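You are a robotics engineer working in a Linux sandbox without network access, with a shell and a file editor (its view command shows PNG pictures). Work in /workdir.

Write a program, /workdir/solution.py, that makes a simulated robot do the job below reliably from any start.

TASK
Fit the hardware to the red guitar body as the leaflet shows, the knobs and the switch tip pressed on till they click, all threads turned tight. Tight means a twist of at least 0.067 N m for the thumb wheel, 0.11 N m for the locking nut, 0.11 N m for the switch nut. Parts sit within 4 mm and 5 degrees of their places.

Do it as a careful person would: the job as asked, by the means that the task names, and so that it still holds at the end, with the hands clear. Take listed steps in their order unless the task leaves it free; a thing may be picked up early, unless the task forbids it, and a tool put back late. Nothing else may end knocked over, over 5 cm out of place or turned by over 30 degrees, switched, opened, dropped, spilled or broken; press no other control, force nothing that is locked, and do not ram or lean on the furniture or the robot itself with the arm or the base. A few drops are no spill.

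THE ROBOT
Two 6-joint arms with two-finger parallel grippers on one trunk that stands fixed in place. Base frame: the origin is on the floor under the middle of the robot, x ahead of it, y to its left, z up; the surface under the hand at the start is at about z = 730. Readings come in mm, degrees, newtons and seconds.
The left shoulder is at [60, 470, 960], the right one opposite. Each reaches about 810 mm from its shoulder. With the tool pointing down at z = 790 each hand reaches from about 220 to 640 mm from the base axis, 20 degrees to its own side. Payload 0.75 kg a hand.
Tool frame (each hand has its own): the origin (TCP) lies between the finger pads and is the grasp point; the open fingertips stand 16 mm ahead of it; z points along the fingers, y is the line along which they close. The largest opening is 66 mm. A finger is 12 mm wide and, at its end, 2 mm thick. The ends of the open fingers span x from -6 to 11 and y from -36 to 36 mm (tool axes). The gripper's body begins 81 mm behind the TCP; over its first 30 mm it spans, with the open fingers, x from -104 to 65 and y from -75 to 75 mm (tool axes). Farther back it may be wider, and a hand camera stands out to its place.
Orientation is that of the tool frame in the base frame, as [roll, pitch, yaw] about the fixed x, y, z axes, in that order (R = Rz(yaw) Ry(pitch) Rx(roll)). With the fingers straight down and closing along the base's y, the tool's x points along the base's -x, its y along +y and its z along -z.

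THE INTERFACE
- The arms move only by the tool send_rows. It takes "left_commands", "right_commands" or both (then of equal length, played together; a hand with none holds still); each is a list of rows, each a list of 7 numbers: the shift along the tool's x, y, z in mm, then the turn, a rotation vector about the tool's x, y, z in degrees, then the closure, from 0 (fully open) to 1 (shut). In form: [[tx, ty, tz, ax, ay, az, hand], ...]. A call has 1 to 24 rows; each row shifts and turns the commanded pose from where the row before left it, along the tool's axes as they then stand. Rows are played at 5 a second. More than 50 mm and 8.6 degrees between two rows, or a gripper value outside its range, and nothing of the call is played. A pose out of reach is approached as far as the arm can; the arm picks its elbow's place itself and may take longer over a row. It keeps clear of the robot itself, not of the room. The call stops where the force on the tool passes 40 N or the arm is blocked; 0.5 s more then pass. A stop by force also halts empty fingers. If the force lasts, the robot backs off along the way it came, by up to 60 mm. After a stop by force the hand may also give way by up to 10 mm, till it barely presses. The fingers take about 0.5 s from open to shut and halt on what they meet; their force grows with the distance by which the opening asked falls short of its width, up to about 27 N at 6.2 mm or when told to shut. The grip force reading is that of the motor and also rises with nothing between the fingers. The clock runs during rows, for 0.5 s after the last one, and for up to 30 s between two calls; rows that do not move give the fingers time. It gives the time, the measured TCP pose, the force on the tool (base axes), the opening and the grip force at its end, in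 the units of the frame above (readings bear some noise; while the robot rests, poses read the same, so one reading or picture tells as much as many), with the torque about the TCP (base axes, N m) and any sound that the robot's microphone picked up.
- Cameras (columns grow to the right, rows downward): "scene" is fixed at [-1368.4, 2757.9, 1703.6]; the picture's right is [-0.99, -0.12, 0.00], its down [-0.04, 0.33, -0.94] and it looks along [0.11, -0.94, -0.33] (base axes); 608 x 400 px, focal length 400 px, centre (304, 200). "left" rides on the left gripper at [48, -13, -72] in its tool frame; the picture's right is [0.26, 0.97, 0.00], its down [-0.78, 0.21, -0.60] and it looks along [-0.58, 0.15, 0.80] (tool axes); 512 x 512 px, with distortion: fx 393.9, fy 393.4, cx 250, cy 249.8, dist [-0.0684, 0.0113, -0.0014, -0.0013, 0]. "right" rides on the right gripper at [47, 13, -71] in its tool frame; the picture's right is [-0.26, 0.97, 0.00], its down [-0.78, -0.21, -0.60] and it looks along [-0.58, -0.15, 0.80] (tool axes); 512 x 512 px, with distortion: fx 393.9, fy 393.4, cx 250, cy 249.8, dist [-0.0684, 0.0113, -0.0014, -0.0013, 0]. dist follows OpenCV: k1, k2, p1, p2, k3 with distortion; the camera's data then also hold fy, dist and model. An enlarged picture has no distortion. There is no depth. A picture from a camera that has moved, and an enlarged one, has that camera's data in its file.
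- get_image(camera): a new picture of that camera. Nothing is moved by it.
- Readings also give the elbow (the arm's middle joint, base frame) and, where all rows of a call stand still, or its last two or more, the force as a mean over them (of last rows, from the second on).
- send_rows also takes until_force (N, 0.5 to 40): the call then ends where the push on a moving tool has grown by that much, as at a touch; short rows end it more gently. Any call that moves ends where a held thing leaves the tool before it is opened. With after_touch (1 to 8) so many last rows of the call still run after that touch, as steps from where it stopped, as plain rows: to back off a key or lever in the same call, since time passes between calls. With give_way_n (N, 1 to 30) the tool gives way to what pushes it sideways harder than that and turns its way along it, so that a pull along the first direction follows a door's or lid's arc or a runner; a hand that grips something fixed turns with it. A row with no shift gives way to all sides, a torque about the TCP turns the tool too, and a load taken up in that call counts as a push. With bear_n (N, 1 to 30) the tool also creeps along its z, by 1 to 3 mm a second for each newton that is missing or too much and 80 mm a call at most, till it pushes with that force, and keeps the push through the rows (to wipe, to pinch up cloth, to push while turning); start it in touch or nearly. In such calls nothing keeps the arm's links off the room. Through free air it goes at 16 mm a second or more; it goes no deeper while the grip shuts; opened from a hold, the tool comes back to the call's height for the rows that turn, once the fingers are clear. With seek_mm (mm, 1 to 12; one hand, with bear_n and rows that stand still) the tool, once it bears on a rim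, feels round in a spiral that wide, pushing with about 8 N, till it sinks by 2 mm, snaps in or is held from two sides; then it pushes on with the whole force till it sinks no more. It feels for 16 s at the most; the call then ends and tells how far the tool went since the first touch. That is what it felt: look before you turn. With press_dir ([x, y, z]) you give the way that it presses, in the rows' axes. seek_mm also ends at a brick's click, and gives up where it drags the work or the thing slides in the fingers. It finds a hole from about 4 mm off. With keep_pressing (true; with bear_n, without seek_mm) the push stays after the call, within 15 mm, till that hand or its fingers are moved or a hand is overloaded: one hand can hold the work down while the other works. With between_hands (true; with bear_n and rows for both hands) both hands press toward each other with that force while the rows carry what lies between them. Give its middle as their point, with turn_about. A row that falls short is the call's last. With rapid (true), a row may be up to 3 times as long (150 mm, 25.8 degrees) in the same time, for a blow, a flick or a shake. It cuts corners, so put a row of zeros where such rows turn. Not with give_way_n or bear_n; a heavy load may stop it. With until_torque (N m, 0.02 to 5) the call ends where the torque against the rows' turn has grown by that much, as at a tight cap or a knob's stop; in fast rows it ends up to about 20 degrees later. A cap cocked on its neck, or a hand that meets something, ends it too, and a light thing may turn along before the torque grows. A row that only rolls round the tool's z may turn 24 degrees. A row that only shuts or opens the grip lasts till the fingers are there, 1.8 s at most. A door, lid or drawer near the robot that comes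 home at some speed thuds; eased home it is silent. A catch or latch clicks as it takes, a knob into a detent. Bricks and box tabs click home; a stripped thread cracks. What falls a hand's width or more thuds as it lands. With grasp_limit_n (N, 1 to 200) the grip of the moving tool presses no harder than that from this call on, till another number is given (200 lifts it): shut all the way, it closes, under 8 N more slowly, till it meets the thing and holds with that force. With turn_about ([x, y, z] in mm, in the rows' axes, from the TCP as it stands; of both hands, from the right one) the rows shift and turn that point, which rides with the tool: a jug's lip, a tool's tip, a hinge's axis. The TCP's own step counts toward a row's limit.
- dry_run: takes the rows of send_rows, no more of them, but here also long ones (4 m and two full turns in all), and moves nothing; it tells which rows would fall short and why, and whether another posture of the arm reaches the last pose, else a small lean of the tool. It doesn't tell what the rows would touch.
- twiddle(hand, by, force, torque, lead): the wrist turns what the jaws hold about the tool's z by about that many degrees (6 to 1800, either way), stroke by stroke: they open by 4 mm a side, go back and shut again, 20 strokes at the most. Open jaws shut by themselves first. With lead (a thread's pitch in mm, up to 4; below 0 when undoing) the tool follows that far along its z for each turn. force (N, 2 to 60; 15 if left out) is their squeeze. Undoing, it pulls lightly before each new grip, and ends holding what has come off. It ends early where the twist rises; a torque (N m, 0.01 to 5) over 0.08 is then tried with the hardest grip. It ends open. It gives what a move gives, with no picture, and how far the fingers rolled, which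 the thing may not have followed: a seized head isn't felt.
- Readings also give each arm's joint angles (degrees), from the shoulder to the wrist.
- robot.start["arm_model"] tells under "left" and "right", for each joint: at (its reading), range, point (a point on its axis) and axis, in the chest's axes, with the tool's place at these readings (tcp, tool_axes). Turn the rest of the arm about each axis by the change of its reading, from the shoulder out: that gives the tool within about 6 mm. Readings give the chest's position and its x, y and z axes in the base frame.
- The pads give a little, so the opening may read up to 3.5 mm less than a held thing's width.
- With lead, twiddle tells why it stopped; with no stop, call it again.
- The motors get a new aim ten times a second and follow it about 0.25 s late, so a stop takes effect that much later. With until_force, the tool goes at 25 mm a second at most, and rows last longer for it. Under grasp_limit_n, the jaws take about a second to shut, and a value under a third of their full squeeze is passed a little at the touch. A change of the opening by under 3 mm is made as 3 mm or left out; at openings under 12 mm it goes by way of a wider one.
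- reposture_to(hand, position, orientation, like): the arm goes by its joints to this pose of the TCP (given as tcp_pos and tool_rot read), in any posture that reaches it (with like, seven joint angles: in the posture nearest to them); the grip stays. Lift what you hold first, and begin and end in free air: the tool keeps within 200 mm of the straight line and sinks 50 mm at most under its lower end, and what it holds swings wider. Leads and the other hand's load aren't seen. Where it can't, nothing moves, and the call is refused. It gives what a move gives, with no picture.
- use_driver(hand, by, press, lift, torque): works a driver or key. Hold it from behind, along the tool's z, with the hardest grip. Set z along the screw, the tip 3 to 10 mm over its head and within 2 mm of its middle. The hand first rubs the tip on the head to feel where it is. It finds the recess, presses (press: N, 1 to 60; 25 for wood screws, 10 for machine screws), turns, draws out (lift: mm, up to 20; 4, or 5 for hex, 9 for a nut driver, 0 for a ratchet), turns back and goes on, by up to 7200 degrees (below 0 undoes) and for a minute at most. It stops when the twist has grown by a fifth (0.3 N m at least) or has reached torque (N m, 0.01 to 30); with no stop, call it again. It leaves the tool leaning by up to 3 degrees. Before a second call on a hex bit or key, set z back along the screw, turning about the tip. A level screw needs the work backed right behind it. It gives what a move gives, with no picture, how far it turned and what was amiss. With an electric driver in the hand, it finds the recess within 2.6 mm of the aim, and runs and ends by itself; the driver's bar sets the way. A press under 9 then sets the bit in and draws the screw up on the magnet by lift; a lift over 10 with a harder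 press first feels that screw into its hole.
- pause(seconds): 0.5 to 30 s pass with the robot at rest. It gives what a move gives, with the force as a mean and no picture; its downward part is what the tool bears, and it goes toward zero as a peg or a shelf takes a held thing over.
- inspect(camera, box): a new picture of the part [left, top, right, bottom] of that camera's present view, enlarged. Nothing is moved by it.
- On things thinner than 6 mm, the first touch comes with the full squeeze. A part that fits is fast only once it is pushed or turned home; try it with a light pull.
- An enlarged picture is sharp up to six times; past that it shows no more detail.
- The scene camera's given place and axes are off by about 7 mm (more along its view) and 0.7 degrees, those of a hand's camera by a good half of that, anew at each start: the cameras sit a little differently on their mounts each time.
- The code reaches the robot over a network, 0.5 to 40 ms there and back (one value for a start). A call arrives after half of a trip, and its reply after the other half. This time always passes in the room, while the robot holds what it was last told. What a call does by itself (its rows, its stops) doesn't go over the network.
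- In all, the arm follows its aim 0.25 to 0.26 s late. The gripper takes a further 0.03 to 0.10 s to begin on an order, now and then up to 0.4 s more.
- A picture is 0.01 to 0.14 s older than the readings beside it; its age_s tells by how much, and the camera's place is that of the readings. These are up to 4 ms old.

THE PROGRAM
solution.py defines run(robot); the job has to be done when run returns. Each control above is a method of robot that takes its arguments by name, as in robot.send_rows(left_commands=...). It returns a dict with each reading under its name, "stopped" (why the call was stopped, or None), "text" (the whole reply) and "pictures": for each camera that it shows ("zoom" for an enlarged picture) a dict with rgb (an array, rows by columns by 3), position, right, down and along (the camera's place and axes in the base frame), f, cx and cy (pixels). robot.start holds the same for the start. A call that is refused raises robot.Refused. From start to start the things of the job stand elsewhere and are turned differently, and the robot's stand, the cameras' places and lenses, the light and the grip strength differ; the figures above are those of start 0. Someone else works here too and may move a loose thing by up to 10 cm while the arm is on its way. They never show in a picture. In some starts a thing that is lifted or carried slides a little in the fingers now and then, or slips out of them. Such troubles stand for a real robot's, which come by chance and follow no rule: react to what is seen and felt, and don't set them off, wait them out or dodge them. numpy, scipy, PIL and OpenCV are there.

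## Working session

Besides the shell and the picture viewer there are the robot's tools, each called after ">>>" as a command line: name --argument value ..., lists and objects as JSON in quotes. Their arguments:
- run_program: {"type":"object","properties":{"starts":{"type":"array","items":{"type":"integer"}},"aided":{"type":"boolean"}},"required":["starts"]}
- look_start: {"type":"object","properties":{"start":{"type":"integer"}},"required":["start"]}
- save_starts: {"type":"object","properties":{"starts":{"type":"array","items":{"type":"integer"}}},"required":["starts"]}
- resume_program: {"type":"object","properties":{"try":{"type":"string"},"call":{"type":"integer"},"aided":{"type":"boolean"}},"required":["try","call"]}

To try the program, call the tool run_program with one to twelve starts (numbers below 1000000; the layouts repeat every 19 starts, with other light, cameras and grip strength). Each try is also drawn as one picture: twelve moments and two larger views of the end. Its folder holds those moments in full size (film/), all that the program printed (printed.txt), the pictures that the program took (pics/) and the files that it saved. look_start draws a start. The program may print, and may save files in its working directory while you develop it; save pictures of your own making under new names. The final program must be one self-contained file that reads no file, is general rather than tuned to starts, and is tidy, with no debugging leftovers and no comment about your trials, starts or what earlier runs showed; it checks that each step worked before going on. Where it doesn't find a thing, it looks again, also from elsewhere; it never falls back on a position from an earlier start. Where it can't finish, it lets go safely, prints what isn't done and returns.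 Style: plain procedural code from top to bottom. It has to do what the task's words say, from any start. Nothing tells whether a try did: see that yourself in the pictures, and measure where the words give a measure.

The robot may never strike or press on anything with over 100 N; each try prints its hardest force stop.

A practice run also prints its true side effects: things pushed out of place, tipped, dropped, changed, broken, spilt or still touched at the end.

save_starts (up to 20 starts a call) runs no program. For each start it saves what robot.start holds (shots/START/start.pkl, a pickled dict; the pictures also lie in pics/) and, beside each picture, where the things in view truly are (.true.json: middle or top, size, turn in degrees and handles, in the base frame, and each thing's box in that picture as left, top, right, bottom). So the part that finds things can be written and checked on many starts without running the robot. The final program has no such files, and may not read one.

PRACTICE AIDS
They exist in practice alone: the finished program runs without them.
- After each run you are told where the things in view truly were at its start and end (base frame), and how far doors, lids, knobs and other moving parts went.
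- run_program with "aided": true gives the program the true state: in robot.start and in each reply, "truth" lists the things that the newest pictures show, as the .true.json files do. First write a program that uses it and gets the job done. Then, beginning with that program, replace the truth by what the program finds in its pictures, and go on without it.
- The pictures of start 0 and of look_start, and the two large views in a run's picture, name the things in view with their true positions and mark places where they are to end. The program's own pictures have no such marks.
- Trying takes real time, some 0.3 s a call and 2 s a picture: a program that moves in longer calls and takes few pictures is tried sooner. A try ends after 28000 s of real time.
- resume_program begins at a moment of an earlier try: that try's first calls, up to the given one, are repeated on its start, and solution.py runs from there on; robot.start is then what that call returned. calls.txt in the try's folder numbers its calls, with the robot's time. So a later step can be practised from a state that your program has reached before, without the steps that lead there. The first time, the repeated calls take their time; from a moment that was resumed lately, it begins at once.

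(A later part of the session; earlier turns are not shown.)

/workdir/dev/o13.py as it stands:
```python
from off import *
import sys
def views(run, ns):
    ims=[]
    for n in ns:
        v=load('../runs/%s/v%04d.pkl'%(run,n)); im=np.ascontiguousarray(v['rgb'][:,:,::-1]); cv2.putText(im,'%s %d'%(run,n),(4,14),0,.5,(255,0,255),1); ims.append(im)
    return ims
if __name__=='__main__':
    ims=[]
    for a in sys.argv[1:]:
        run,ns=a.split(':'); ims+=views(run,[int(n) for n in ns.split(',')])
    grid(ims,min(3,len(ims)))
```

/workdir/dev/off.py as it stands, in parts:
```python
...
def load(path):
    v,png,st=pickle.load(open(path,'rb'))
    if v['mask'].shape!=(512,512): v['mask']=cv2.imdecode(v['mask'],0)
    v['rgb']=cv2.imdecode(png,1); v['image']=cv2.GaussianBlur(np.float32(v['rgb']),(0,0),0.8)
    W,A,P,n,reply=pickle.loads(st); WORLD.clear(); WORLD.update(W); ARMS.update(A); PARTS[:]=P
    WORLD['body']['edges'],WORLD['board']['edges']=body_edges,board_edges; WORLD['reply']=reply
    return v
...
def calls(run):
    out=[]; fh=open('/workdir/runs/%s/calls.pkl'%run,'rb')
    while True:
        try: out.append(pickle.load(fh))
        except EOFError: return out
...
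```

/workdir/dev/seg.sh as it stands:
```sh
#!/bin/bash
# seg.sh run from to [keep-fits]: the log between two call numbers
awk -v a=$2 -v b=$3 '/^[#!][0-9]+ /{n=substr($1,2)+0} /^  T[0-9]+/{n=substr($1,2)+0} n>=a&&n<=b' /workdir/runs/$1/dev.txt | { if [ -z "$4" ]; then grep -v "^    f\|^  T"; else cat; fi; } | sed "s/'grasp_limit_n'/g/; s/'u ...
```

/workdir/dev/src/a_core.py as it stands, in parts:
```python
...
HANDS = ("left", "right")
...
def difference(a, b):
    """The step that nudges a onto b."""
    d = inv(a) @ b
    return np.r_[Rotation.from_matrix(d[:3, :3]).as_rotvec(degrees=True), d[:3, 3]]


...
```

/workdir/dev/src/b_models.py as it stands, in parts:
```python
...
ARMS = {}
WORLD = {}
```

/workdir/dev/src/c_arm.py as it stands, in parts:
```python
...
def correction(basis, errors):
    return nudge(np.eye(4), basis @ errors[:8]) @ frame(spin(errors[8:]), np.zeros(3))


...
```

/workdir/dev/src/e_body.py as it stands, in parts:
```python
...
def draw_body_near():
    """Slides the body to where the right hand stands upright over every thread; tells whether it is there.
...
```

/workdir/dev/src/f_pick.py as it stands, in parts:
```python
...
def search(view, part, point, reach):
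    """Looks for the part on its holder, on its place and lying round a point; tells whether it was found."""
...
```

```bash
cd /workdir/dev; grep -h STROKE ../runs/051_start1[245]/dev.txt; W=150 ./seg.sh 051_start14 1 8; grep "^=" ../runs/051_start14/dev.txt | cut -c1-100 | head -12; grep "^!" ../runs/051_start14/dev.txt | awk '{print $1}' | tr '\n' ' '
```

```text
STROKE (500, -650, 762) 0 [88.8 84.6 82.  82.2 82.6 84. ] [144.  116.   86.2  72.4  55.5  39.6]
STROKE (500, -650, 762) 1 [84.9 86.3 86.9 87.9 87.2 86.9] [75.  56.4 41.6 31.1 23.8 22.5]
STROKE (500, -650, 762) 2 [85.7 87.6 88.9 87.6 88.  87.7] [72.  50.8 36.9 30.4 27.3 24.5]
STROKE (360, -650, 760) 0 [101.1  98.2  92.9  90.3  90.5  89.5] [80.5 69.2 52.2 38.6 35.  32.3]
STROKE (360, -650, 760) 1 [87.7 88.5 88.8 89.1 89.1 89.5] [87.2 75.5 67.1 59.9 51.7 43. ]
STROKE (360, -650, 760) 2 [87.6 88.2 88.6 89.6 89.1 90.5] [77.9 64.5 56.1 47.  41.4 32.8]
STROKE (600, -640, 764) 0 [149.6 129.9 110.2  95.8  75.8  73.4] [84.4 70.8 59.3 48.4 38.8 24.7]
STROKE (600, -640, 764) 1 [75.4 73.4 73.4 73.7 73.1 73.9] [65.  14.4  9.8 10.5  7.5  5.7]
STROKE (600, -640, 764) 2 [75.7 73.7 73.2 74.2 73.5 73.6] [40.2 15.  11.9 11.6  7.6  9.7]
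STROKE (300, -180, 835) 0 [2.1 0.9 0.5 0.6 0.4 0.7] [1.  0.5 0.6 0.6 0.5 1. ]
STROKE (300, -180, 835) 1 [1.6 1.4 0.7 0.5 1.1 1.9] [0.4 0.1 1.2 0.2 0.5 0.2]
STROKE (300, -180, 835) 2 [0.8 0.5 0.7 0.1 1.9 1.9] [0.5 0.3 0.9 0.1 0.3 1.1]
STROKE (400, -200, 850) 0 [1.2 0.7 1.  0.4 1.8 0.9] [0.1 0.8 0.1 0.9 0.8 1. ]
STROKE (400, -200, 850) 1 [1.9 2.9 1.8 0.5 1.4 1.3] [0.4 1.2 0.1 0.8 0.  1.9]
STROKE (400, -200, 850) 2 [1.2 0.5 1.2 1.6 1.1 1.1] [0.3 0.2 0.  0.5 0.  1.1]
STROKE (500, -650, 762) 0 [76.8 71.8 71.1 70.2 71.2 73. ] [131.2  97.5  80.4  66.9  43.1  29.6]
STROKE (500, -650, 762) 1 [75.4 75.9 75.4 74.3 74.6 75.1] [67.9 38.6 27.9 19.  18.8 17.7]
STROKE (500, -650, 762) 2 [76.2 76.5 76.7 76.  75.7 75.9] [59.8 39.2 31.6 28.9 22.4 20.6]
STROKE (360, -650, 760) 0 [92.3 87.5 84.1 80.2 81.2 79.8] [75.9 62.4 48.7 36.5 34.  30.8]
STROKE (360, -650, 760) 1 [79.6 80.1 80.7 82.  82.1 82.6] [82.9 69.7 50.6 43.8 37.8 34.7]
STROKE (360, -650, 760) 2 [79.5 79.3 79.9 81.2 81.1 82.9] [87.6 74.5 60.4 49.6 37.2 34.7]
STROKE (600, -640, 764) 0 [148.3 135.8 119.3  88.5  63.1  61.1] [79.3 71.6 61.  44.  27.4 16.7]
STROKE (600, -640, 764) 1 [62.2 60.4 60.1 61.3 59.9 61.2] [56.  15.3 10.5  5.   1.9  2.5]
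STROKE (600, -640, 764) 2 [61.  60.7 60.8 60.5 61.9 60.3] [46.6  9.5 11.1  3.2  2.6  4.5]
STROKE (300, -180, 835) 0 [16.4  2.2  0.9  0.9  1.1  0.6] [0.6 0.6 1.1 0.6 0.  0.3]
STROKE (300, -180, 835) 1 [4.3 1.9 1.1 0.4 1.1 0.1] [0.3 0.4 0.2 0.8 0.3 0.3]
STROKE (300, -180, 835) 2 [3.6 0.5 1.  0.8 0.5 1.2] [0.7 0.1 0.4 0.5 0.8 0.9]
STROKE (400, -200, 850) 0 [3.4 1.4 1.  0.8 0.9 1.2] [3.1 0.7 0.3 0.1 0.2 0.5]
STROKE (400, -200, 850) 1 [3.3 1.3 0.9 1.4 1.  1.1] [5.2 1.4 1.1 1.  0.7 1. ]
STROKE (400, -200, 850) 2 [4.1 0.7 0.4 0.5 0.9 0.5] [0.2 0.1 0.3 0.8 0.3 0.8]
STROKE (500, -650, 762) 0 [77.4 75.5 74.  74.6 75.3 77.1] [109.9  91.4  76.6  56.4  43.2  30.3]
STROKE (500, -650, 762) 1 [78.8 79.6 79.9 79.4 78.8 79.6] [67.6 47.6 36.2 26.7 24.1 21.1]
STROKE (500, -650, 762) 2 [80.4 79.8 79.4 79.9 79.6 78.8] [59.7 39.2 29.7 27.7 24.6 21.6]
STROKE (360, -650, 760) 0 [102.6  94.3  86.9  83.5  83.2  80.6] [81.1 66.2 49.5 38.2 33.4 28.3]
STROKE (360, -650, 760) 1 [82.  82.2 82.8 82.6 82.8 83.3] [85.2 77.4 66.3 55.2 47.  39. ]
STROKE (360, -650, 760) 2 [83.1 83.1 83.8 83.9 84.  85.2] [74.4 62.7 50.8 44.4 36.9 33.7]
STROKE (600, -640, 764) 0 [142.8 118.8  86.5  64.8  65.2  65. ] [77.7 64.3 45.8 27.5 15.  15.2]
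STROKE (600, -640, 764) 1 [67.1 68.1 63.9 63.9 65.  64.1] [51.2 31.6  7.4  2.8  0.5  2.3]
STROKE (600, -640, 764) 2 [64.3 63.9 63.7 64.1 64.6 64.4] [6.7 6.2 5.8 5.2 7.5 7.9]
STROKE (300, -180, 835) 0 [24.5 23.5 23.9 23.3 24.3 24. ] [23.1 22.9 22.2 22.  21.8 21.3]
STROKE (300, -180, 835) 1 [18.2 18.7 18.6 18.6 17.8 17.5] [25.3 23.8 23.1 22.3 22.2 22.2]
STROKE (300, -180, 835) 2 [19.2 20.1 19.5 19.2 19.2 18.8] [25.5 24.2 23.2 23.2 23.1 22.9]
STROKE (400, -200, 850) 0 [1.3 1.3 1.1 0.5 0.7 0.9] [1.1 0.2 0.9 0.3 0.  0.3]
STROKE (400, -200, 850) 1 [2.3 1.6 2.  0.4 0.3 0.6] [0.8 0.2 0.4 0.1 0.2 0. ]
STROKE (400, -200, 850) 2 [1.  1.1 1.1 0.3 1.4 1.1] [0.3 1.1 0.2 1.1 1.5 0.1]
!1 2s r [466.2 -579.8 907.2] F[7.7 -1.8 -2.3] o65.9/0.1 row 10 the force on the tool passed its limit at 40 N (the readings are from after the stop); 
!2 4s r [470.5 -579.1 893.2] F[5.7 -1.2 -3.2] o65.9/0.1 row 4 the force on the tool passed its limit at 40 N (the readings are from after the stop); t
!3 5s r [486.2 -579.5 859.5] F[8.3 -2.4 -3.3] o65.9/0.1 row 5 the force on the tool passed its limit at 40 N (the readings are from after the stop); t
!4 6s r [492.6 -579.3 842.4] F[4.5 -0.5 -1.9] o65.9/0.2 row 4 the force on the tool passed its limit at 40 N (the readings are from after the stop); t
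!5 7s r [499.9 -579.8 828.9] F[7.8 -1.8 -2.4] o65.9/0.2 row 4 the force on the tool passed its limit at 40 N (the readings are from after the stop); t
!6 9s r [512.2 -579.9 805.1] F[9.0 -2.2 -2.6] o65.9/0.0 row 4 the force on the tool passed its limit at 40 N (the readings are from after the stop); t
!7 10s r [520.0 -579.8 791.6] F[-4.1 2.7 -1.9] o65.9/0.0 row 5 the force on the tool passed its limit at 40 N (the readings are from after the stop); 
STROKE (500 -650 762) 0 [76.8 71.8 71.1 70.2 71.2 73. ] [131.2 97.5 80.4 66.9 43.1 29.6]
!8 12s r [525.5 -578.7 853.5] F[4.4 0.2 -1.0] o65.9/0.0 row 8 the force on the tool passed its limit at 40 N (the readings are from after the stop); t
= calibrate_camera left -> True calls 105-112 t=206 cpu 0.6
= calibrate_camera right -> True calls 112-119 t=213 cpu 0.5
= survey board board -> True calls 119-129 t=236 cpu 4.1
= survey body body -> True calls 129-144 t=272 cpu 3.6
= find_again right body -> True calls 161-163 t=305 cpu 0.7
= find_again right body -> True calls 175-177 t=332 cpu 0.7
= find_again right body -> True calls 188-190 t=356 cpu 0.7
= find_again right body -> True calls 203-205 t=384 cpu 0.7
= find_again right body -> True calls 218-220 t=411 cpu 0.7
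= find_again right body -> True calls 232-234 t=437 cpu 0.6
= find_again right body -> True calls 246-248 t=463 cpu 0.8
= find_again right body -> True calls 260-262 t=489 cpu 0.7
!1 !2 !3 !4 !5 !6 !7 !8 !9 !10 !11 !12 !13 !14 !15 !16 !17 !18 !19 !20 !21 !22 !23 !24 !25 !26 !27 !28 !29 !30 !31 !32 !33 !34 !35 !36 !37 !38 !39 !40 !41 !42 !43 !44 !45 !46 !47 !48 !51 !54 !56 !58 !62 !64 
```

```bash
cd /workdir/dev; W=120 ./seg.sh 051_start14 143 163; W=200 ./seg.sh 051_start15 62 68; python3 - <<'E'
import sys; sys.path.insert(0,'/workdir/dev')
from off import *
for run in ('051_start15','051_start14'):
    C={c[0]:c for c in calls(run)}
    for n in (1,30,60,66,70,90,110,150):
        if n in C: print(run,n,C[n][3]['right_joint angles'],C[n][3]['right_tool_rot'])
E
```

```text
#143 272s l [489.1 72.9 876.4] F[1.1 -0.6 3.5] o65.9/0.1 
= survey body body -> True calls 129-144 t=272 cpu 3.6
 [557.13 -4.03 777.88] -0.7 [ 0.16 -0.14] 2
#145 277s l [281.8 339.8 927.2] F[2.0 -0.6 2.3] o65.9/0.0 
#146 281s r [534.7 -33.0 824.9] F[15.1 15.6 -1.9] o0.0/22.6 
#147 283s r [529.3 -25.1 805.0] F[14.8 15.2 -3.4] o0.0/22.4 
#148 286s r [529.2 -25.2 791.2] F[11.7 12.2 -3.4] o0.0/23.0 
#149 286s r [538.7 -29.1 805.3] F[-9.8 -10.1 1.3] o0.0/22.8 
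#150 289s r [504.8 -5.5 799.1] F[-6.2 -12.8 6.1] o0.0/22.8 
#151 290s r [487.7 -5.6 799.1] F[12.0 8.8 5.0] o0.0/23.1 
#152 291s r [469.8 -10.4 799.2] F[11.0 9.6 9.7] o0.0/22.3 
#153 293s r [456.1 -14.3 799.1] F[10.9 8.8 12.8] o0.0/22.4 
#154 294s r [442.2 -18.7 799.2] F[11.7 8.7 15.2] o0.0/23.1 
#155 295s r [434.0 -21.5 798.4] F[16.5 11.6 18.1] o0.0/22.6 
#156 296s r [433.6 -21.7 798.4] F[19.1 12.9 22.2] o0.0/22.7 
#157 296s r [433.6 -21.7 798.4] F[18.1 12.1 24.6] o0.0/22.1 
#158 297s r [433.5 -21.7 798.4] F[12.8 5.5 24.4] o0.0/22.6 
#159 298s r [433.5 -21.7 798.4] F[13.1 4.7 26.6] o0.0/22.3 
#160 299s r [433.1 -21.6 798.5] F[2.8 -5.0 23.8] o0.0/23.0 
#161 301s r [451.6 -28.8 872.1] F[4.9 4.4 -4.0] o0.0/22.9 
#162 305s r [359.3 -80.4 959.2] F[7.2 8.9 0.2] o65.9/0.0 
= find_again right body -> True calls 161-163 t=305 cpu 0.7
 [557.07 -3.87 779.94] -0.9 [ 0.04 -0.34] 3
#62 105s r [620.5 -578.7 771.5] F[3.1 14.1 9.2] o65.9/0.1 
#63 108s r [621.0 -579.1 771.9] F[2.5 17.7 11.0] o65.9/0.0 
STROKE (600 -640 764) 2 [64.3 63.9 63.7 64.1 64.6 64.4] [6.7 6.2 5.8 5.2 7.5 7.9]
#64 113s r [307.3 -174.8 887.4] F[0.7 0.0 14.0] o65.9/0.1 
#65 114s r [307.3 -174.8 887.0] F[0.5 1.8 14.6] o65.9/0.0 
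#66 116s r [318.5 -163.9 858.1] F[-1.9 -1.2 32.9] o65.9/0.1 
#67 118s r [317.8 -164.7 857.9] F[-4.5 -2.0 33.1] o65.9/0.1 
#68 121s r [318.3 -164.6 857.2] F[-3.9 -3.8 33.2] o65.9/0.1 
051_start15 1 [-14.8, 19.1, 0.0, 96.1, 0.6, 66.2, 2.4] [179.5, -1.3, 162.5]
051_start15 30 [-18.2, 12.5, 0.0, 118.2, 1.6, 50.0, -3.2] [178.7, -0.5, 163.9]
051_start15 60 [-11.2, 57.3, 0.0, 52.6, 0.4, 69.1, 0.3] [179.6, 1.0, 168.3]
051_start15 66 [50.4, 15.5, 0.0, 110.5, -1.6, 48.1, 1.6] [-178.9, 5.9, -130.2]
051_start15 70 [50.3, 15.8, 0.0, 110.3, -1.6, 48.5, 1.3] [-178.8, 5.5, -130.0]
051_start15 90 [38.5, 24.5, 0.0, 97.3, -0.1, 58.0, 0.0] [-179.9, 0.3, -141.4]
051_start15 110 [38.3, 24.6, 0.0, 97.4, -0.1, 57.8, 0.1] [-179.9, 0.2, -141.7]
051_start15 150 [46.8, 63.9, 0.0, 38.7, -12.5, 62.3, 44.2] [178.6, 19.1, -173.4]
051_start14 1 [-15.1, 18.3, 0.0, 95.2, -0.2, 68.1, -0.3] [-179.9, -1.5, 165.2]
051_start14 30 [-18.4, 13.0, 0.0, 117.8, 1.1, 49.4, -3.1] [179.2, -0.1, 164.0]
051_start14 60 [-11.6, 57.0, 0.0, 52.3, 0.8, 69.2, 0.3] [179.2, 1.6, 167.8]
051_start14 66 [50.4, 17.7, 0.0, 112.2, 0.3, 50.1, -0.2] [179.8, 0.1, -129.6]
051_start14 70 [50.4, 17.3, 0.0, 112.8, -0.2, 49.6, 0.3] [-179.9, 0.3, -129.8]
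051_start14 90 [38.3, 24.6, 0.0, 97.1, 0.2, 58.1, -0.4] [179.9, 0.2, -141.4]
051_start14 150 [49.1, 63.5, 0.0, 36.3, -10.2, 65.4, 47.5] [176.1, 17.3, -176.0]
```

```bash
cd /workdir/dev; for r in 050_start14 051_start14; do grep -A1 "^= survey\|^= find_again" ../runs/$r/dev.txt | grep -v "^=\|^--" | head -5; done; cat > t17.py <<'E'
from off import *
import re
for run in ('050_start14','051_start14'):
    txt=open('../runs/%s/dev.txt'%run).read()
    n=int(re.search(r'find_again right body -> True calls \d+-(\d+)',txt).group(1))
    v=load('../runs/%s/v%04d.pkl'%(run,n))
    print(run,n,[ (t['centre'],t['yaw']) for t in v['truth'] if 'body' in t['name']])
    for h in HANDS: print(h,ARMS[h]['errors'],ARMS[h]['mount'][:3,3])
    for s in WORLD['sightings']:
        seen=s['read']@correction(s['basis'],ARMS[s['hand']]['errors'])@s['in_tool']; print('  ',s['hand'],s['stand'],difference(WORLD['stands'][s['stand']]['pose'],seen))
E
python3 t17.py; python3 o13.py 051_start14:163 050_start14:53
```

```text
       [ 571.03 -410.39  738.85] 2.1 [-0.02 -0.56] 1
       [557.08  -3.21 777.89] -0.8 [ 0.19 -0.24] 2
       [468.9  -10.67 779.3 ] -6.0 [ 0.19 -0.48] 3
       [429.26 -19.65 779.7 ] 5.5 [ 0.16 -0.45] 4
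       [396.5  -28.85 780.45] 15.2 [ 0.12 -0.47] 5
       [ 569.52 -409.7   738.73] 2.3 [-0.04 -0.5 ] 1
       [557.13  -4.03 777.88] -0.7 [ 0.16 -0.14] 2
       [557.07  -3.87 779.94] -0.9 [ 0.04 -0.34] 3
       [557.05  -3.66 780.15] -0.8 [-0.01 -0.42] 4
       [556.94  -3.88 780.  ] -0.9 [-0.01 -0.38] 5
050_start14 62 [([466.0, -39.0, 770.0], -95.0)]
left [ 1.49  0.32 -0.43 -0.9  -1.78  0.21 -0.23  0.16  0.09  0.12 -2.28] [ 48.14 -14.82 -74.03]
right [ 0.42 -0.11 -0.4  -4.29  2.01  0.32  0.59  0.1  -0.03  0.04  0.17] [ 54.62   8.2  -74.13]
   right 0 [ 0.04 -0.02 -0.04 -0.04 -0.61  0.28]
   right 0 [ 0.05  0.01 -0.04 -0.03 -0.25 -0.19]
   right 0 [-0.17 -0.06 -0.04  0.01  0.36 -0.08]
   right 0 [ 0.18 -0.01  0.11 -0.19  0.1   0.12]
   right 0 [ 0.02  0.02  0.04  0.23  0.29 -0.04]
   right 1 [ 0.11 -0.07  0.08  0.48 -0.02  0.23]
   right 1 [ 0.14  0.08  0.15 -0.16  0.13 -0.52]
   right 1 [ 0.15  0.1  -0.04 -0.26 -0.23  0.34]
   left 1 [-0.17  0.03 -0.02 -0.28  0.37 -0.  ]
   left 1 [-0.01 -0.04 -0.03 -0.    0.23 -0.19]
   left 1 [-0.04 -0.08 -0.02  0.43 -0.1   0.03]
   left 1 [-0.09  0.14 -0.08 -0.09 -0.36 -0.02]
051_start14 163 [([557.0, -30.0, 770.0], -90.0)]
left [ 1.56  0.51 -0.51 -0.9  -1.77  0.12 -0.29  0.19  0.19  0.07 -2.49] [ 48.13 -14.84 -74.04]
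right [ 0.37 -0.37 -0.22 -4.33  1.92  0.44  0.68 -0.1  -0.05 -0.02 -0.02] [ 54.61   8.26 -74.11]
   right 0 [-0.04  0.01 -0.05 -0.16 -0.57  0.24]
   right 0 [ 0.06 -0.01  0.03  0.21 -0.05 -0.  ]
   right 0 [-0.16 -0.03 -0.05  0.1   0.19 -0.05]
   right 0 [ 0.23 -0.05  0.07 -0.26  0.16  0.09]
   right 0 [ 0.05  0.02  0.02  0.06  0.12 -0.16]
   right 1 [ 0.05 -0.07  0.02  0.15 -0.25 -0.2 ]
   right 1 [ 0.24  0.1   0.09  0.09  0.27 -0.17]
   right 1 [ 0.12 -0.05  0.03 -0.29 -0.1   0.38]
   left 1 [-0.11  0.02  0.03 -0.08  0.51  0.01]
   left 1 [ 0.   -0.02 -0.07 -0.13  0.05 -0.22]
   left 1 [-0.06 -0.06 -0.02  0.29 -0.12 -0.04]
   left 1 [-0.1   0.18 -0.09 -0.08 -0.23  0.05]Traceback (most recent call last):
  File "/workdir/dev/o13.py", line 11, in <module>
    run,ns=a.split(':'); ims+=views(run,[int(n) for n in ns.split(',')])
                              ~~~~~^^^^^^^^^^^^^^^^^^^^^^^^^^^^^^^^^^^^^
  File "/workdir/dev/o13.py", line 6, in views
    v=load('../runs/%s/v%04d.pkl'%(run,n)); im=np.ascontiguousarray(v['rgb'][:,:,::-1]); cv2.putText(im,'%s %d'%(run,n),(4,14),0,.5,(255,0,255),1); ims.append(im)
  File "/workdir/dev/off.py", line 7, in load
    v,png,st=pickle.load(open(path,'rb'))
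                         ~~~~^^^^^^^^^^^
FileNotFoundError: [Errno 2] No such file or directory: '../runs/050_start14/v0053.pkl'
```

```bash
cd /workdir/dev; cat > t18.py <<'E'
from off import *
import re,sys
for d in sorted(glob.glob('../runs/050*'))+['../runs/051_start14']:
    run=d[8:]; C=calls(run); txt=open(d+'/dev.txt').read()
    end=int(re.search(r'= draw_body_near.*calls \d+-(\d+)',txt).group(1)); beg=int(re.search(r'= draw_body_near.*calls (\d+)-',txt).group(1))
    out=[]
    Cs=[c for c in C if beg<c[0]<=end and 'right_commands' in c[2]]
    for a,b in zip(Cs,Cs[1:]):
        ra=np.array(a[2]['right_commands']); rb=np.array(b[2]['right_commands'])
        if ra[-1,6]==1 and len(ra)>=7 and len(rb)<=4 and not ra[-1,:6].any() and a[3]['right_tcp_pos'][2]<812 and rb[-1,:6].any():
            R=Rotation.from_euler('xyz',a[3]['right_tool_rot'],degrees=True).as_matrix()
            out.append('%s dz%.0f'%((-R@rb[:,:3].sum(0)).round(0),b[3]['right_tcp_pos'][2]-a[3]['right_tcp_pos'][2]))
    print(run,*out[:5])
E
python3 t18.py
```

```text
050_start0 [7. 1. 1.] dz-4 [7. 5. 6.] dz-8 [5. 4. 1.] dz-3 [4. 4. 0.] dz-4
050_start1 [ 7. -0.  0.] dz-4 [7. 4. 2.] dz-2 [ 6.  2. -2.] dz-3 [ 4.  6. -2.] dz-5
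050_start10 [ 8. -2. -3.] dz-2 [ 7.  2. -2.] dz-4 [ 5.  2. -1.] dz-4 [ 5.  2. -2.] dz-5
050_start11 [ 6.  0. -1.] dz-3 [6. 3. 1.] dz-3 [ 5.  3. -3.] dz-5 [ 5.  2. -3.] dz-3
050_start12 [9. 3. 4.] dz-6 [7. 4. 4.] dz-7 [ 6.  3. -2.] dz-2 [ 5.  6. -1.] dz-6
050_start14 [7. 3. 3.] dz-2 [5. 5. 2.] dz-5 [4. 6. 8.] dz-6 [ 4.  5. -1.] dz-4
050_start15 [ 7. -0. -2.] dz-2 [ 7.  3. -1.] dz-5 [ 6.  2. -3.] dz-7 [ 5.  4. -2.] dz-6
050_start17 [ 8. -1. -1.] dz0 [ 7.  3. -1.] dz-3 [ 7.  2. -2.] dz-2 [ 5.  5. -2.] dz-6
050_start18 [7. 2. 1.] dz-0 [ 5.  5. -0.] dz-3 [ 4.  6. -1.] dz-2 [ 3.  6. -1.] dz-4
050_start2 [ 7. -1. -3.] dz1 [ 7.  2. -2.] dz-2 [6. 4. 0.] dz-2 [ 5.  4. -2.] dz-2
050_start3 [8. 0. 1.] dz-2 [8. 3. 1.] dz-4 [ 6.  3. -1.] dz-7 [ 6.  5. -1.] dz-6
050_start6 [ 4.  3. -0.] dz-2 [5. 6. 2.] dz-3 [3. 7. 1.] dz-3 [ 4.  6. -2.] dz-3
051_start14 [-6.  6.  4.] dz14 [-7.  8.  3.] dz9 [-5.  7.  4.] dz1 [-7.  8.  4.] dz13 [-6.  7.  4.] dz14
```

```bash
cd /workdir/dev; ls; wc -l src/*; cat build.sh; cat src/a_core.py
```

```text
ba.py
base0.py
build.sh
dist.npy
e1.py
ed.py
fba.py
gba.pkl
gba.py
gba2.pkl
gtop.png
kin.py
layouts.pkl
mkck.py
mont.py
nba.py
o1.py
o10.py
o11.py
o12.py
o13.py
o14.py
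o15.py
o16.py
o17.py
o18.py
o2.py
o3.py
o4.py
o5.py
o6.py
o7.py
o8.py
o9.py
off.py
outline0.npy
outline1.npy
seg.sh
src
src_0
summ.py
t1.py
t10.py
t11.py
t12.py
t13.py
t14.py
t15.py
t16.py
t17.py
t18.py
t2.py
t3.py
t4.py
t5.py
t6.py
t7.py
t8.py
t9.py
vis0.py
x0.py
x1.py
x10.py
x11.py
x12.py
x13.py
x13b.py
x14.py
x15.py
x16.py
x16b.py
x17.py
x17b.py
x2.py
x20.py
x21.py
x22.py
x23.py
x24.py
x3.py
x4.py
x5.py
x6.py
x7.py
x8.py
x9.py
xc.py
  305 src/a_core.py
  211 src/b_models.py
  347 src/c_arm.py
   67 src/d_find.py
   86 src/e_body.py
  219 src/f_pick.py
  227 src/g_fit.py
   84 src/h_job.py
   75 src/z_dev.py
 1621 total
#!/bin/bash
# build.sh [experiment.py [checkpoint.pkl]] ; with "final" the plain program
cd /workdir/dev
if [ "$1" = final ]; then cat src/[a-y]_*.py > ../solution.py; exit; fi
cat src/[a-z]_*.py > ../solution.py
if [ -n "$2" ]; then python3 -c "
import base64,sys,pickle,zlib;b=open('$2','rb').read();print('BLOB=__import__(\"zlib\").decompress(__import__(\"base64\").b64decode(\"'+base64.b64encode(zlib.compress(b)).decode()+'\"))');print('call',pickle.loads(b)[3],file=sys.stderr)" >> ../solution.py; fi
cat $1 >> ../solution.py
python3 -m pyflakes ../solution.py 2>/dev/null | grep -v "redefin\|imported but"; python3 -m py_compile ../solution.py
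"""Fits the hardware to the red guitar body in the order of the leaflet.

Poses are 4 x 4 matrices in mm.  A thing's frame has its origin under its middle and x along
its length; the body's frame lies on its top, between the bridge posts, with y toward the tail.
"""
import cv2
import numpy as np
from scipy.optimize import least_squares
from scipy.spatial.transform import Rotation

inv = np.linalg.inv
norm = np.linalg.norm

HANDS = ("left", "right")
OTHER = {"left": "right", "right": "left"}
SHOULDER = {"left": np.array([60.0, 470.0]), "right": np.array([60.0, -470.0])}
FULL_OPENING = 66.0
FINGER_END = 15.6
BENCH_Z, BOARD_Z, BODY_Z = 730.0, 739.0, 778.0


# ------------------------------------------------------------------ poses

def spin(vector):
    return Rotation.from_rotvec(vector, degrees=True).as_matrix()


def frame(rotation, place):
    pose = np.eye(4)
    pose[:3, :3], pose[:3, 3] = rotation, place
    return pose


def level(x, y, z, yaw=0.0):
    return frame(spin([0, 0, yaw]), [x, y, z])


def nudge(pose, step):
    """The pose after a turn (degrees) and a shift (mm) in its own axes."""
    return pose @ frame(spin(step[:3]), step[3:])


def difference(a, b):
    """The step that nudges a onto b."""
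    d = inv(a) @ b
    return np.r_[Rotation.from_matrix(d[:3, :3]).as_rotvec(degrees=True), d[:3, 3]]


def shifted(pose, offset):
    return frame(pose[:3, :3], pose[:3, 3] + offset)


def raised(pose, height):
    return shifted(pose, [0, 0, height])


def apply(pose, points):
    return np.asarray(points, float) @ pose[:3, :3].T + pose[:3, 3]


def heading(pose):
    return np.degrees(np.arctan2(pose[1, 0], pose[0, 0]))


def levelled(pose, z):
    return level(*pose[:2, 3], z, heading(pose))


def unit(angle):
    return np.array([np.cos(np.radians(angle)), np.sin(np.radians(angle)), 0])


def wrap(angle, period=360.0):
    return (angle + period / 2) % period - period / 2


def pointing(point, yaw, lean=0.0, depth=0.0):
    """Tool pose with the spot `depth` ahead of the TCP at `point`.

    The fingers point down and lean toward `yaw`; the camera is on the other side.
    """
    rotation = spin([0, 0, yaw]) @ spin([0, -lean, 0]) @ np.diag([-1.0, 1.0, -1.0])
    return frame(rotation, np.asarray(point, float) - depth * rotation[:, 2])


# ------------------------------------------------------------------ edge models
# A model is a table with one row for each edge point: place, tangent, outward direction and the
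# colour by which the inside exceeds the outside (zero where any contrast will do).

ANY = np.zeros(3)
BRIGHT = np.array([1.0, 1.0, 1.0]) / 3
PALE = np.array([0.0, 0.5, 0.5])
RED = np.array([1.0, 0.0, 0.0])
BLUE = np.array([0.0, 0.0, 1.0])


def edge_rows(points, tangent, outward, colour):
    return np.hstack([np.broadcast_to(v, points.shape) for v in (points, tangent, outward, colour)])


def circle(x, y, z, radius, colour, count=24):
    a = (np.arange(count) + 0.5) * 2 * np.pi / count
    out = np.c_[np.cos(a), np.sin(a), 0 * a]
    return edge_rows([x, y, z] + radius * out, np.cross([0, 0, 1], out), out, colour)


def segment(a, b, outward, colour, count):
    a, b = np.asarray(a, float), np.asarray(b, float)
    t = (np.arange(count)[:, None] + 0.5) / count
    return edge_rows(a + t * (b - a), (b - a) / norm(b - a), np.asarray(outward, float), colour)


def polygon(corners, z, colour, pitch):
    """Edges of a level polygon whose corners run anticlockwise."""
    corners = np.c_[corners, np.full(len(corners), z)]
    sides = np.roll(corners, -1, 0) - corners
    return np.vstack([segment(a, a + d, np.array([d[1], -d[0], 0]) / norm(d), colour,
                              max(2, int(norm(d) / pitch))) for a, d in zip(corners, sides)])


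def rectangle(half_x, half_y, z, colour, pitch=3.0, y=0.0, corner=0.0):
    rows = polygon([[-half_x, y - half_y], [half_x, y - half_y], [half_x, y + half_y],
                    [-half_x, y + half_y]], z, colour, pitch)
    return rows[(np.abs(rows[:, 0]) < half_x - corner) | (np.abs(rows[:, 1] - y) < half_y - corner)
                | (corner == 0)]


def flanks(eye, x, y, radius, low, high, colour, count):
    """The two sides of an upright cylinder as the eye sees them."""
    toward = eye[:2] - [x, y]
    swing = np.arccos(min(radius / norm(toward), 1.0))
    rows = []
    for a in np.arctan2(toward[1], toward[0]) + np.array([-swing, swing]):
        out = np.array([np.cos(a), np.sin(a), 0])
        foot = [x, y, 0] + radius * out
        rows.append(segment(foot + [0, 0, low], foot + [0, 0, high], out, colour, count))
    return np.vstack(rows)


def clear_of(rows, eye, x, y, radius, low, high):
    """The rows that neither hide behind an upright cylinder nor stand in front of it."""
    ray = rows[:, :3] - eye
    fall = np.minimum(ray[:, 2], -1e-6)
    start = eye[:2] - [x, y]
    t = -(ray[:, :2] @ start) / np.maximum((ray[:, :2] ** 2).sum(1), 1e-9)
    t = np.clip(t, (high - eye[2]) / fall, (low - eye[2]) / fall)
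    return rows[norm(start + t[:, None] * ray[:, :2], axis=1) > radius]


def far_side(rows, eye, least=0.0):
    """The rows whose outside faces away from the eye."""
    away = rows[:, :2] - eye[:2]
    return rows[(rows[:, 6:8] * away).sum(1) > least * norm(away, axis=1)]


def moved(rows, pose):
    ways = (rows[:, 3:9].reshape(-1, 3) @ pose[:3, :3].T).reshape(-1, 6)
    return np.hstack([apply(pose, rows[:, :3]), ways, rows[:, 9:]])


def hollow(rows):
    """The same edges around a hole."""
    return rows * np.repeat([1, 1, -1, 1], 3)


def skyline(rows, eye, low):
    """The outline of an upright prism: its top edge behind, its lower edge in front."""
    rows = rows.copy()
    rows[(rows[:, 6:8] * (eye[:2] - rows[:, :2])).sum(1) > 0, 2] = low
    return rows


def turned_outline(eye, profile, colour):
    """The outline of a convex round thing, given as (radius, height) pairs."""
    points = np.vstack([circle(0, 0, z, radius, colour, 36)[:, :3] for radius, z in profile])
    cast = (points[:, :2] - eye[:2]) / (eye[2] - points[:, 2:])
    ring = points[cv2.convexHull(np.float32(cast), returnPoints=False)[:, 0]]
    middle = points.mean(0)
    return np.vstack([segment(a, b, (a + b) / 2 - middle, colour, int(norm(b - a) / 1.5) + 1)
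                      for a, b in zip(ring, np.roll(ring, -1, 0))])


# ------------------------------------------------------------------ finding models in pictures

def project(view, camera, points):
    """Pixels of the points for a camera pose given in the points' frame."""
    p = (points - camera[:3, 3]) @ camera[:3, :3]
    depth = np.maximum(p[..., 2], 1e-3)
    x, y = p[..., 0] / depth, p[..., 1] / depth
    k1, k2, p1, p2, k3 = view["dist"]
    r2 = np.minimum(x * x + y * y, 2.0)
    k = 1 + r2 * (k1 + r2 * (k2 + r2 * k3))
    u = x * k + 2 * p1 * x * y + p2 * (r2 + 2 * x * x)
    v = y * k + p1 * (r2 + 2 * y * y) + 2 * p2 * x * y
    return np.stack([view["cx"] + view["f"] * u, view["cy"] + view["fy"] * v], -1)


def in_sight(view, camera, points):
    p = (points - camera[:3, 3]) @ camera[:3, :3]
    pixels = project(view, camera, points)
    ok = (np.abs(p[..., :2]).max(-1) < p[..., 2]) & (pixels > 4).all(-1) & (pixels < 507).all(-1)
    at = np.clip(pixels, 0, 511).astype(int)
    return ok & (view["mask"][at[..., 1], at[..., 0]] == 0)


def sample(image, pixels):
    pixels = np.clip(pixels, -1e4, 1e4).astype(np.float32)
    return cv2.remap(image, pixels[..., 0], pixels[..., 1], cv2.INTER_LINEAR,
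                     borderMode=cv2.BORDER_REPLICATE)


def edge_normals(view, camera, rows):
    pixels = project(view, camera, rows[:, :3])
    along = project(view, camera, rows[:, :3] + 0.1 * rows[:, 3:6]) - pixels
    out = project(view, camera, rows[:, :3] + 0.1 * rows[:, 6:9]) - pixels
    normals = along[:, ::-1] * [1, -1] / (norm(along, axis=1)[:, None] + 1e-12)
    return pixels, normals * np.where((normals * out).sum(1) < 0, -1, 1)[:, None]


def nearest_edges(view, rows, pixels, normals, reach):
    """For each row the offset along its normal to the best edge, and whether there is one."""
    steps = np.arange(-reach - 1, reach + 1.01, 0.5)
    profile = sample(view["image"], pixels[:, None] + steps[None, :, None] * normals[:, None])
    fall = profile[:, :-2] - profile[:, 2:]
    colour = rows[:, None, 9:]
    fall = np.where(colour.any(-1), (fall * colour).sum(-1), np.sqrt((fall ** 2).mean(-1)))
    steps, middle = steps[2:-2], fall[:, 1:-1]
    peaks = (middle >= fall[:, :-2]) & (middle > fall[:, 2:]) & (middle > 3.0)
    merit = np.where(peaks, middle * np.exp(-0.5 * (steps / reach) ** 2), 0)
    i, j = np.arange(len(rows)), merit.argmax(1)
    a, b, c = fall[i, j], fall[i, j + 1], fall[i, j + 2]
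    offsets = steps[j] + 0.5 * np.clip(0.5 * (a - c) / np.minimum(a - 2 * b + c, -1e-6), -1, 1)
    return offsets, merit[i, j] > 0


def fit(view, model, guess, spread, reaches=(7, 5, 3, 2, 2)):
    """Moves a model onto the picture's edges; `spread` is how far off the guess may be.

    Gives the pose, its information matrix, the count of rows in sight and the share that match.
    """
    pose, prior = guess, np.diag(1 / np.asarray(spread, float) ** 2)
    for reach in reaches:
        camera = inv(pose) @ view["camera"]
        rows = model(camera[:3, 3])
        rows = rows[in_sight(view, camera, rows[:, :3])]
        if len(rows) < 6:
            return {"pose": guess, "information": np.zeros((6, 6)), "count": 0, "share": 0.0}
        pixels, normals = edge_normals(view, camera, rows)
        offsets, found = nearest_edges(view, rows, pixels, normals, reach)
        goals = pixels + offsets[:, None] * normals

        def misses(at):
            return ((project(view, inv(at) @ view["camera"], rows[:, :3]) - goals) * normals).sum(1)

        for _ in range(3):
            miss = misses(pose)
            slope = np.array([misses(nudge(pose, 0.01 * e)) - miss for e in np.eye(6)]).T / 0.01
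            weight = found / (1 + (miss / (0.3 * reach)) ** 2)
            information = (slope.T * weight) @ slope
            pull = slope.T @ (weight * miss) + prior @ difference(guess, pose)
            pose = nudge(pose, -np.linalg.solve(information + prior, pull))
    share = np.mean(found & (np.abs(misses(pose)) < 1.2))
    return {"pose": pose, "information": information, "count": len(rows), "share": share}


def scan(view, rows, around, reach, turns, cell, keep=1):
    """Slides and turns a flat model over the plane of `around`; gives the best (score, pose)s."""
    height = np.median(rows[:, 2])
    margin = int(norm(rows[:, :2], axis=1).max() / cell) + 2
    span = int(reach / cell)
    ticks = np.arange(-span - margin, span + margin + 0.6, 0.5) * cell - cell / 4
    grid = np.stack([*np.meshgrid(ticks, ticks, indexing="ij"), np.full([len(ticks)] * 2, height)], -1)
    camera = inv(around) @ view["camera"]
    blur = max(0.3, 0.3 * cell * view["f"] / norm(camera[:3, 3]))
    top = sample(cv2.GaussianBlur(view["image"], (0, 0), blur), project(view, camera, grid))
    size = (len(ticks) // 2,) * 2
    top = cv2.GaussianBlur(cv2.resize(top, size, interpolation=cv2.INTER_AREA), (0, 0), 0.6)
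    seen = cv2.resize(np.float32(in_sight(view, camera, grid)), size, interpolation=cv2.INTER_AREA)
    seen = cv2.erode(np.float32(seen > 0.99), np.ones((3, 3)))
    slope = [cv2.Sobel(top, -1, 0, 1) / 8, cv2.Sobel(top, -1, 1, 0) / 8]
    scale = seen / (np.sqrt((slope[0] ** 2 + slope[1] ** 2).mean(-1)) + 4)
    maps, best = {}, []
    for turn in turns:
        turned = spin([0, 0, turn])[:2, :2]
        cells = np.round(rows[:, :2] @ turned.T / cell).astype(int) + margin
        ways = np.round((np.degrees(np.arctan2(rows[:, 7], rows[:, 6])) + turn) / 15).astype(int) % 24
        score = np.zeros((2 * span + 1,) * 2, np.float32)
        for (i, j), way, colour in zip(cells, ways, rows[:, 9:]):
            key = (way, *colour)
            if key not in maps:
                a = np.radians(15 * way)
                fall = -(slope[0] * np.cos(a) + slope[1] * np.sin(a))
                across = np.sqrt(((slope[1] * np.cos(a) - slope[0] * np.sin(a)) ** 2).mean(-1))
                fall = fall @ colour if colour.any() else np.sqrt((fall ** 2).mean(-1))
                maps[key] = np.float32((fall - 0.7 * across) * scale)
            score += maps[key][i:i + 2 * span + 1, j:j + 2 * span + 1]
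        for _ in range(keep):
            i, j = np.unravel_index(score.argmax(), score.shape)
            best.append((score[i, j] / len(rows), (i - span) * cell, (j - span) * cell, turn))
            cv2.circle(score, (int(j), int(i)), int(8 / cell), -1e6, -1)
    chosen = []
    for found in sorted(best, reverse=True):
        if all(np.hypot(found[1] - c[1], found[2] - c[2]) > 8 for c in chosen):
            chosen.append(found)
    return [(score, around @ level(x, y, 0, turn)) for score, x, y, turn in chosen[:keep]]
```

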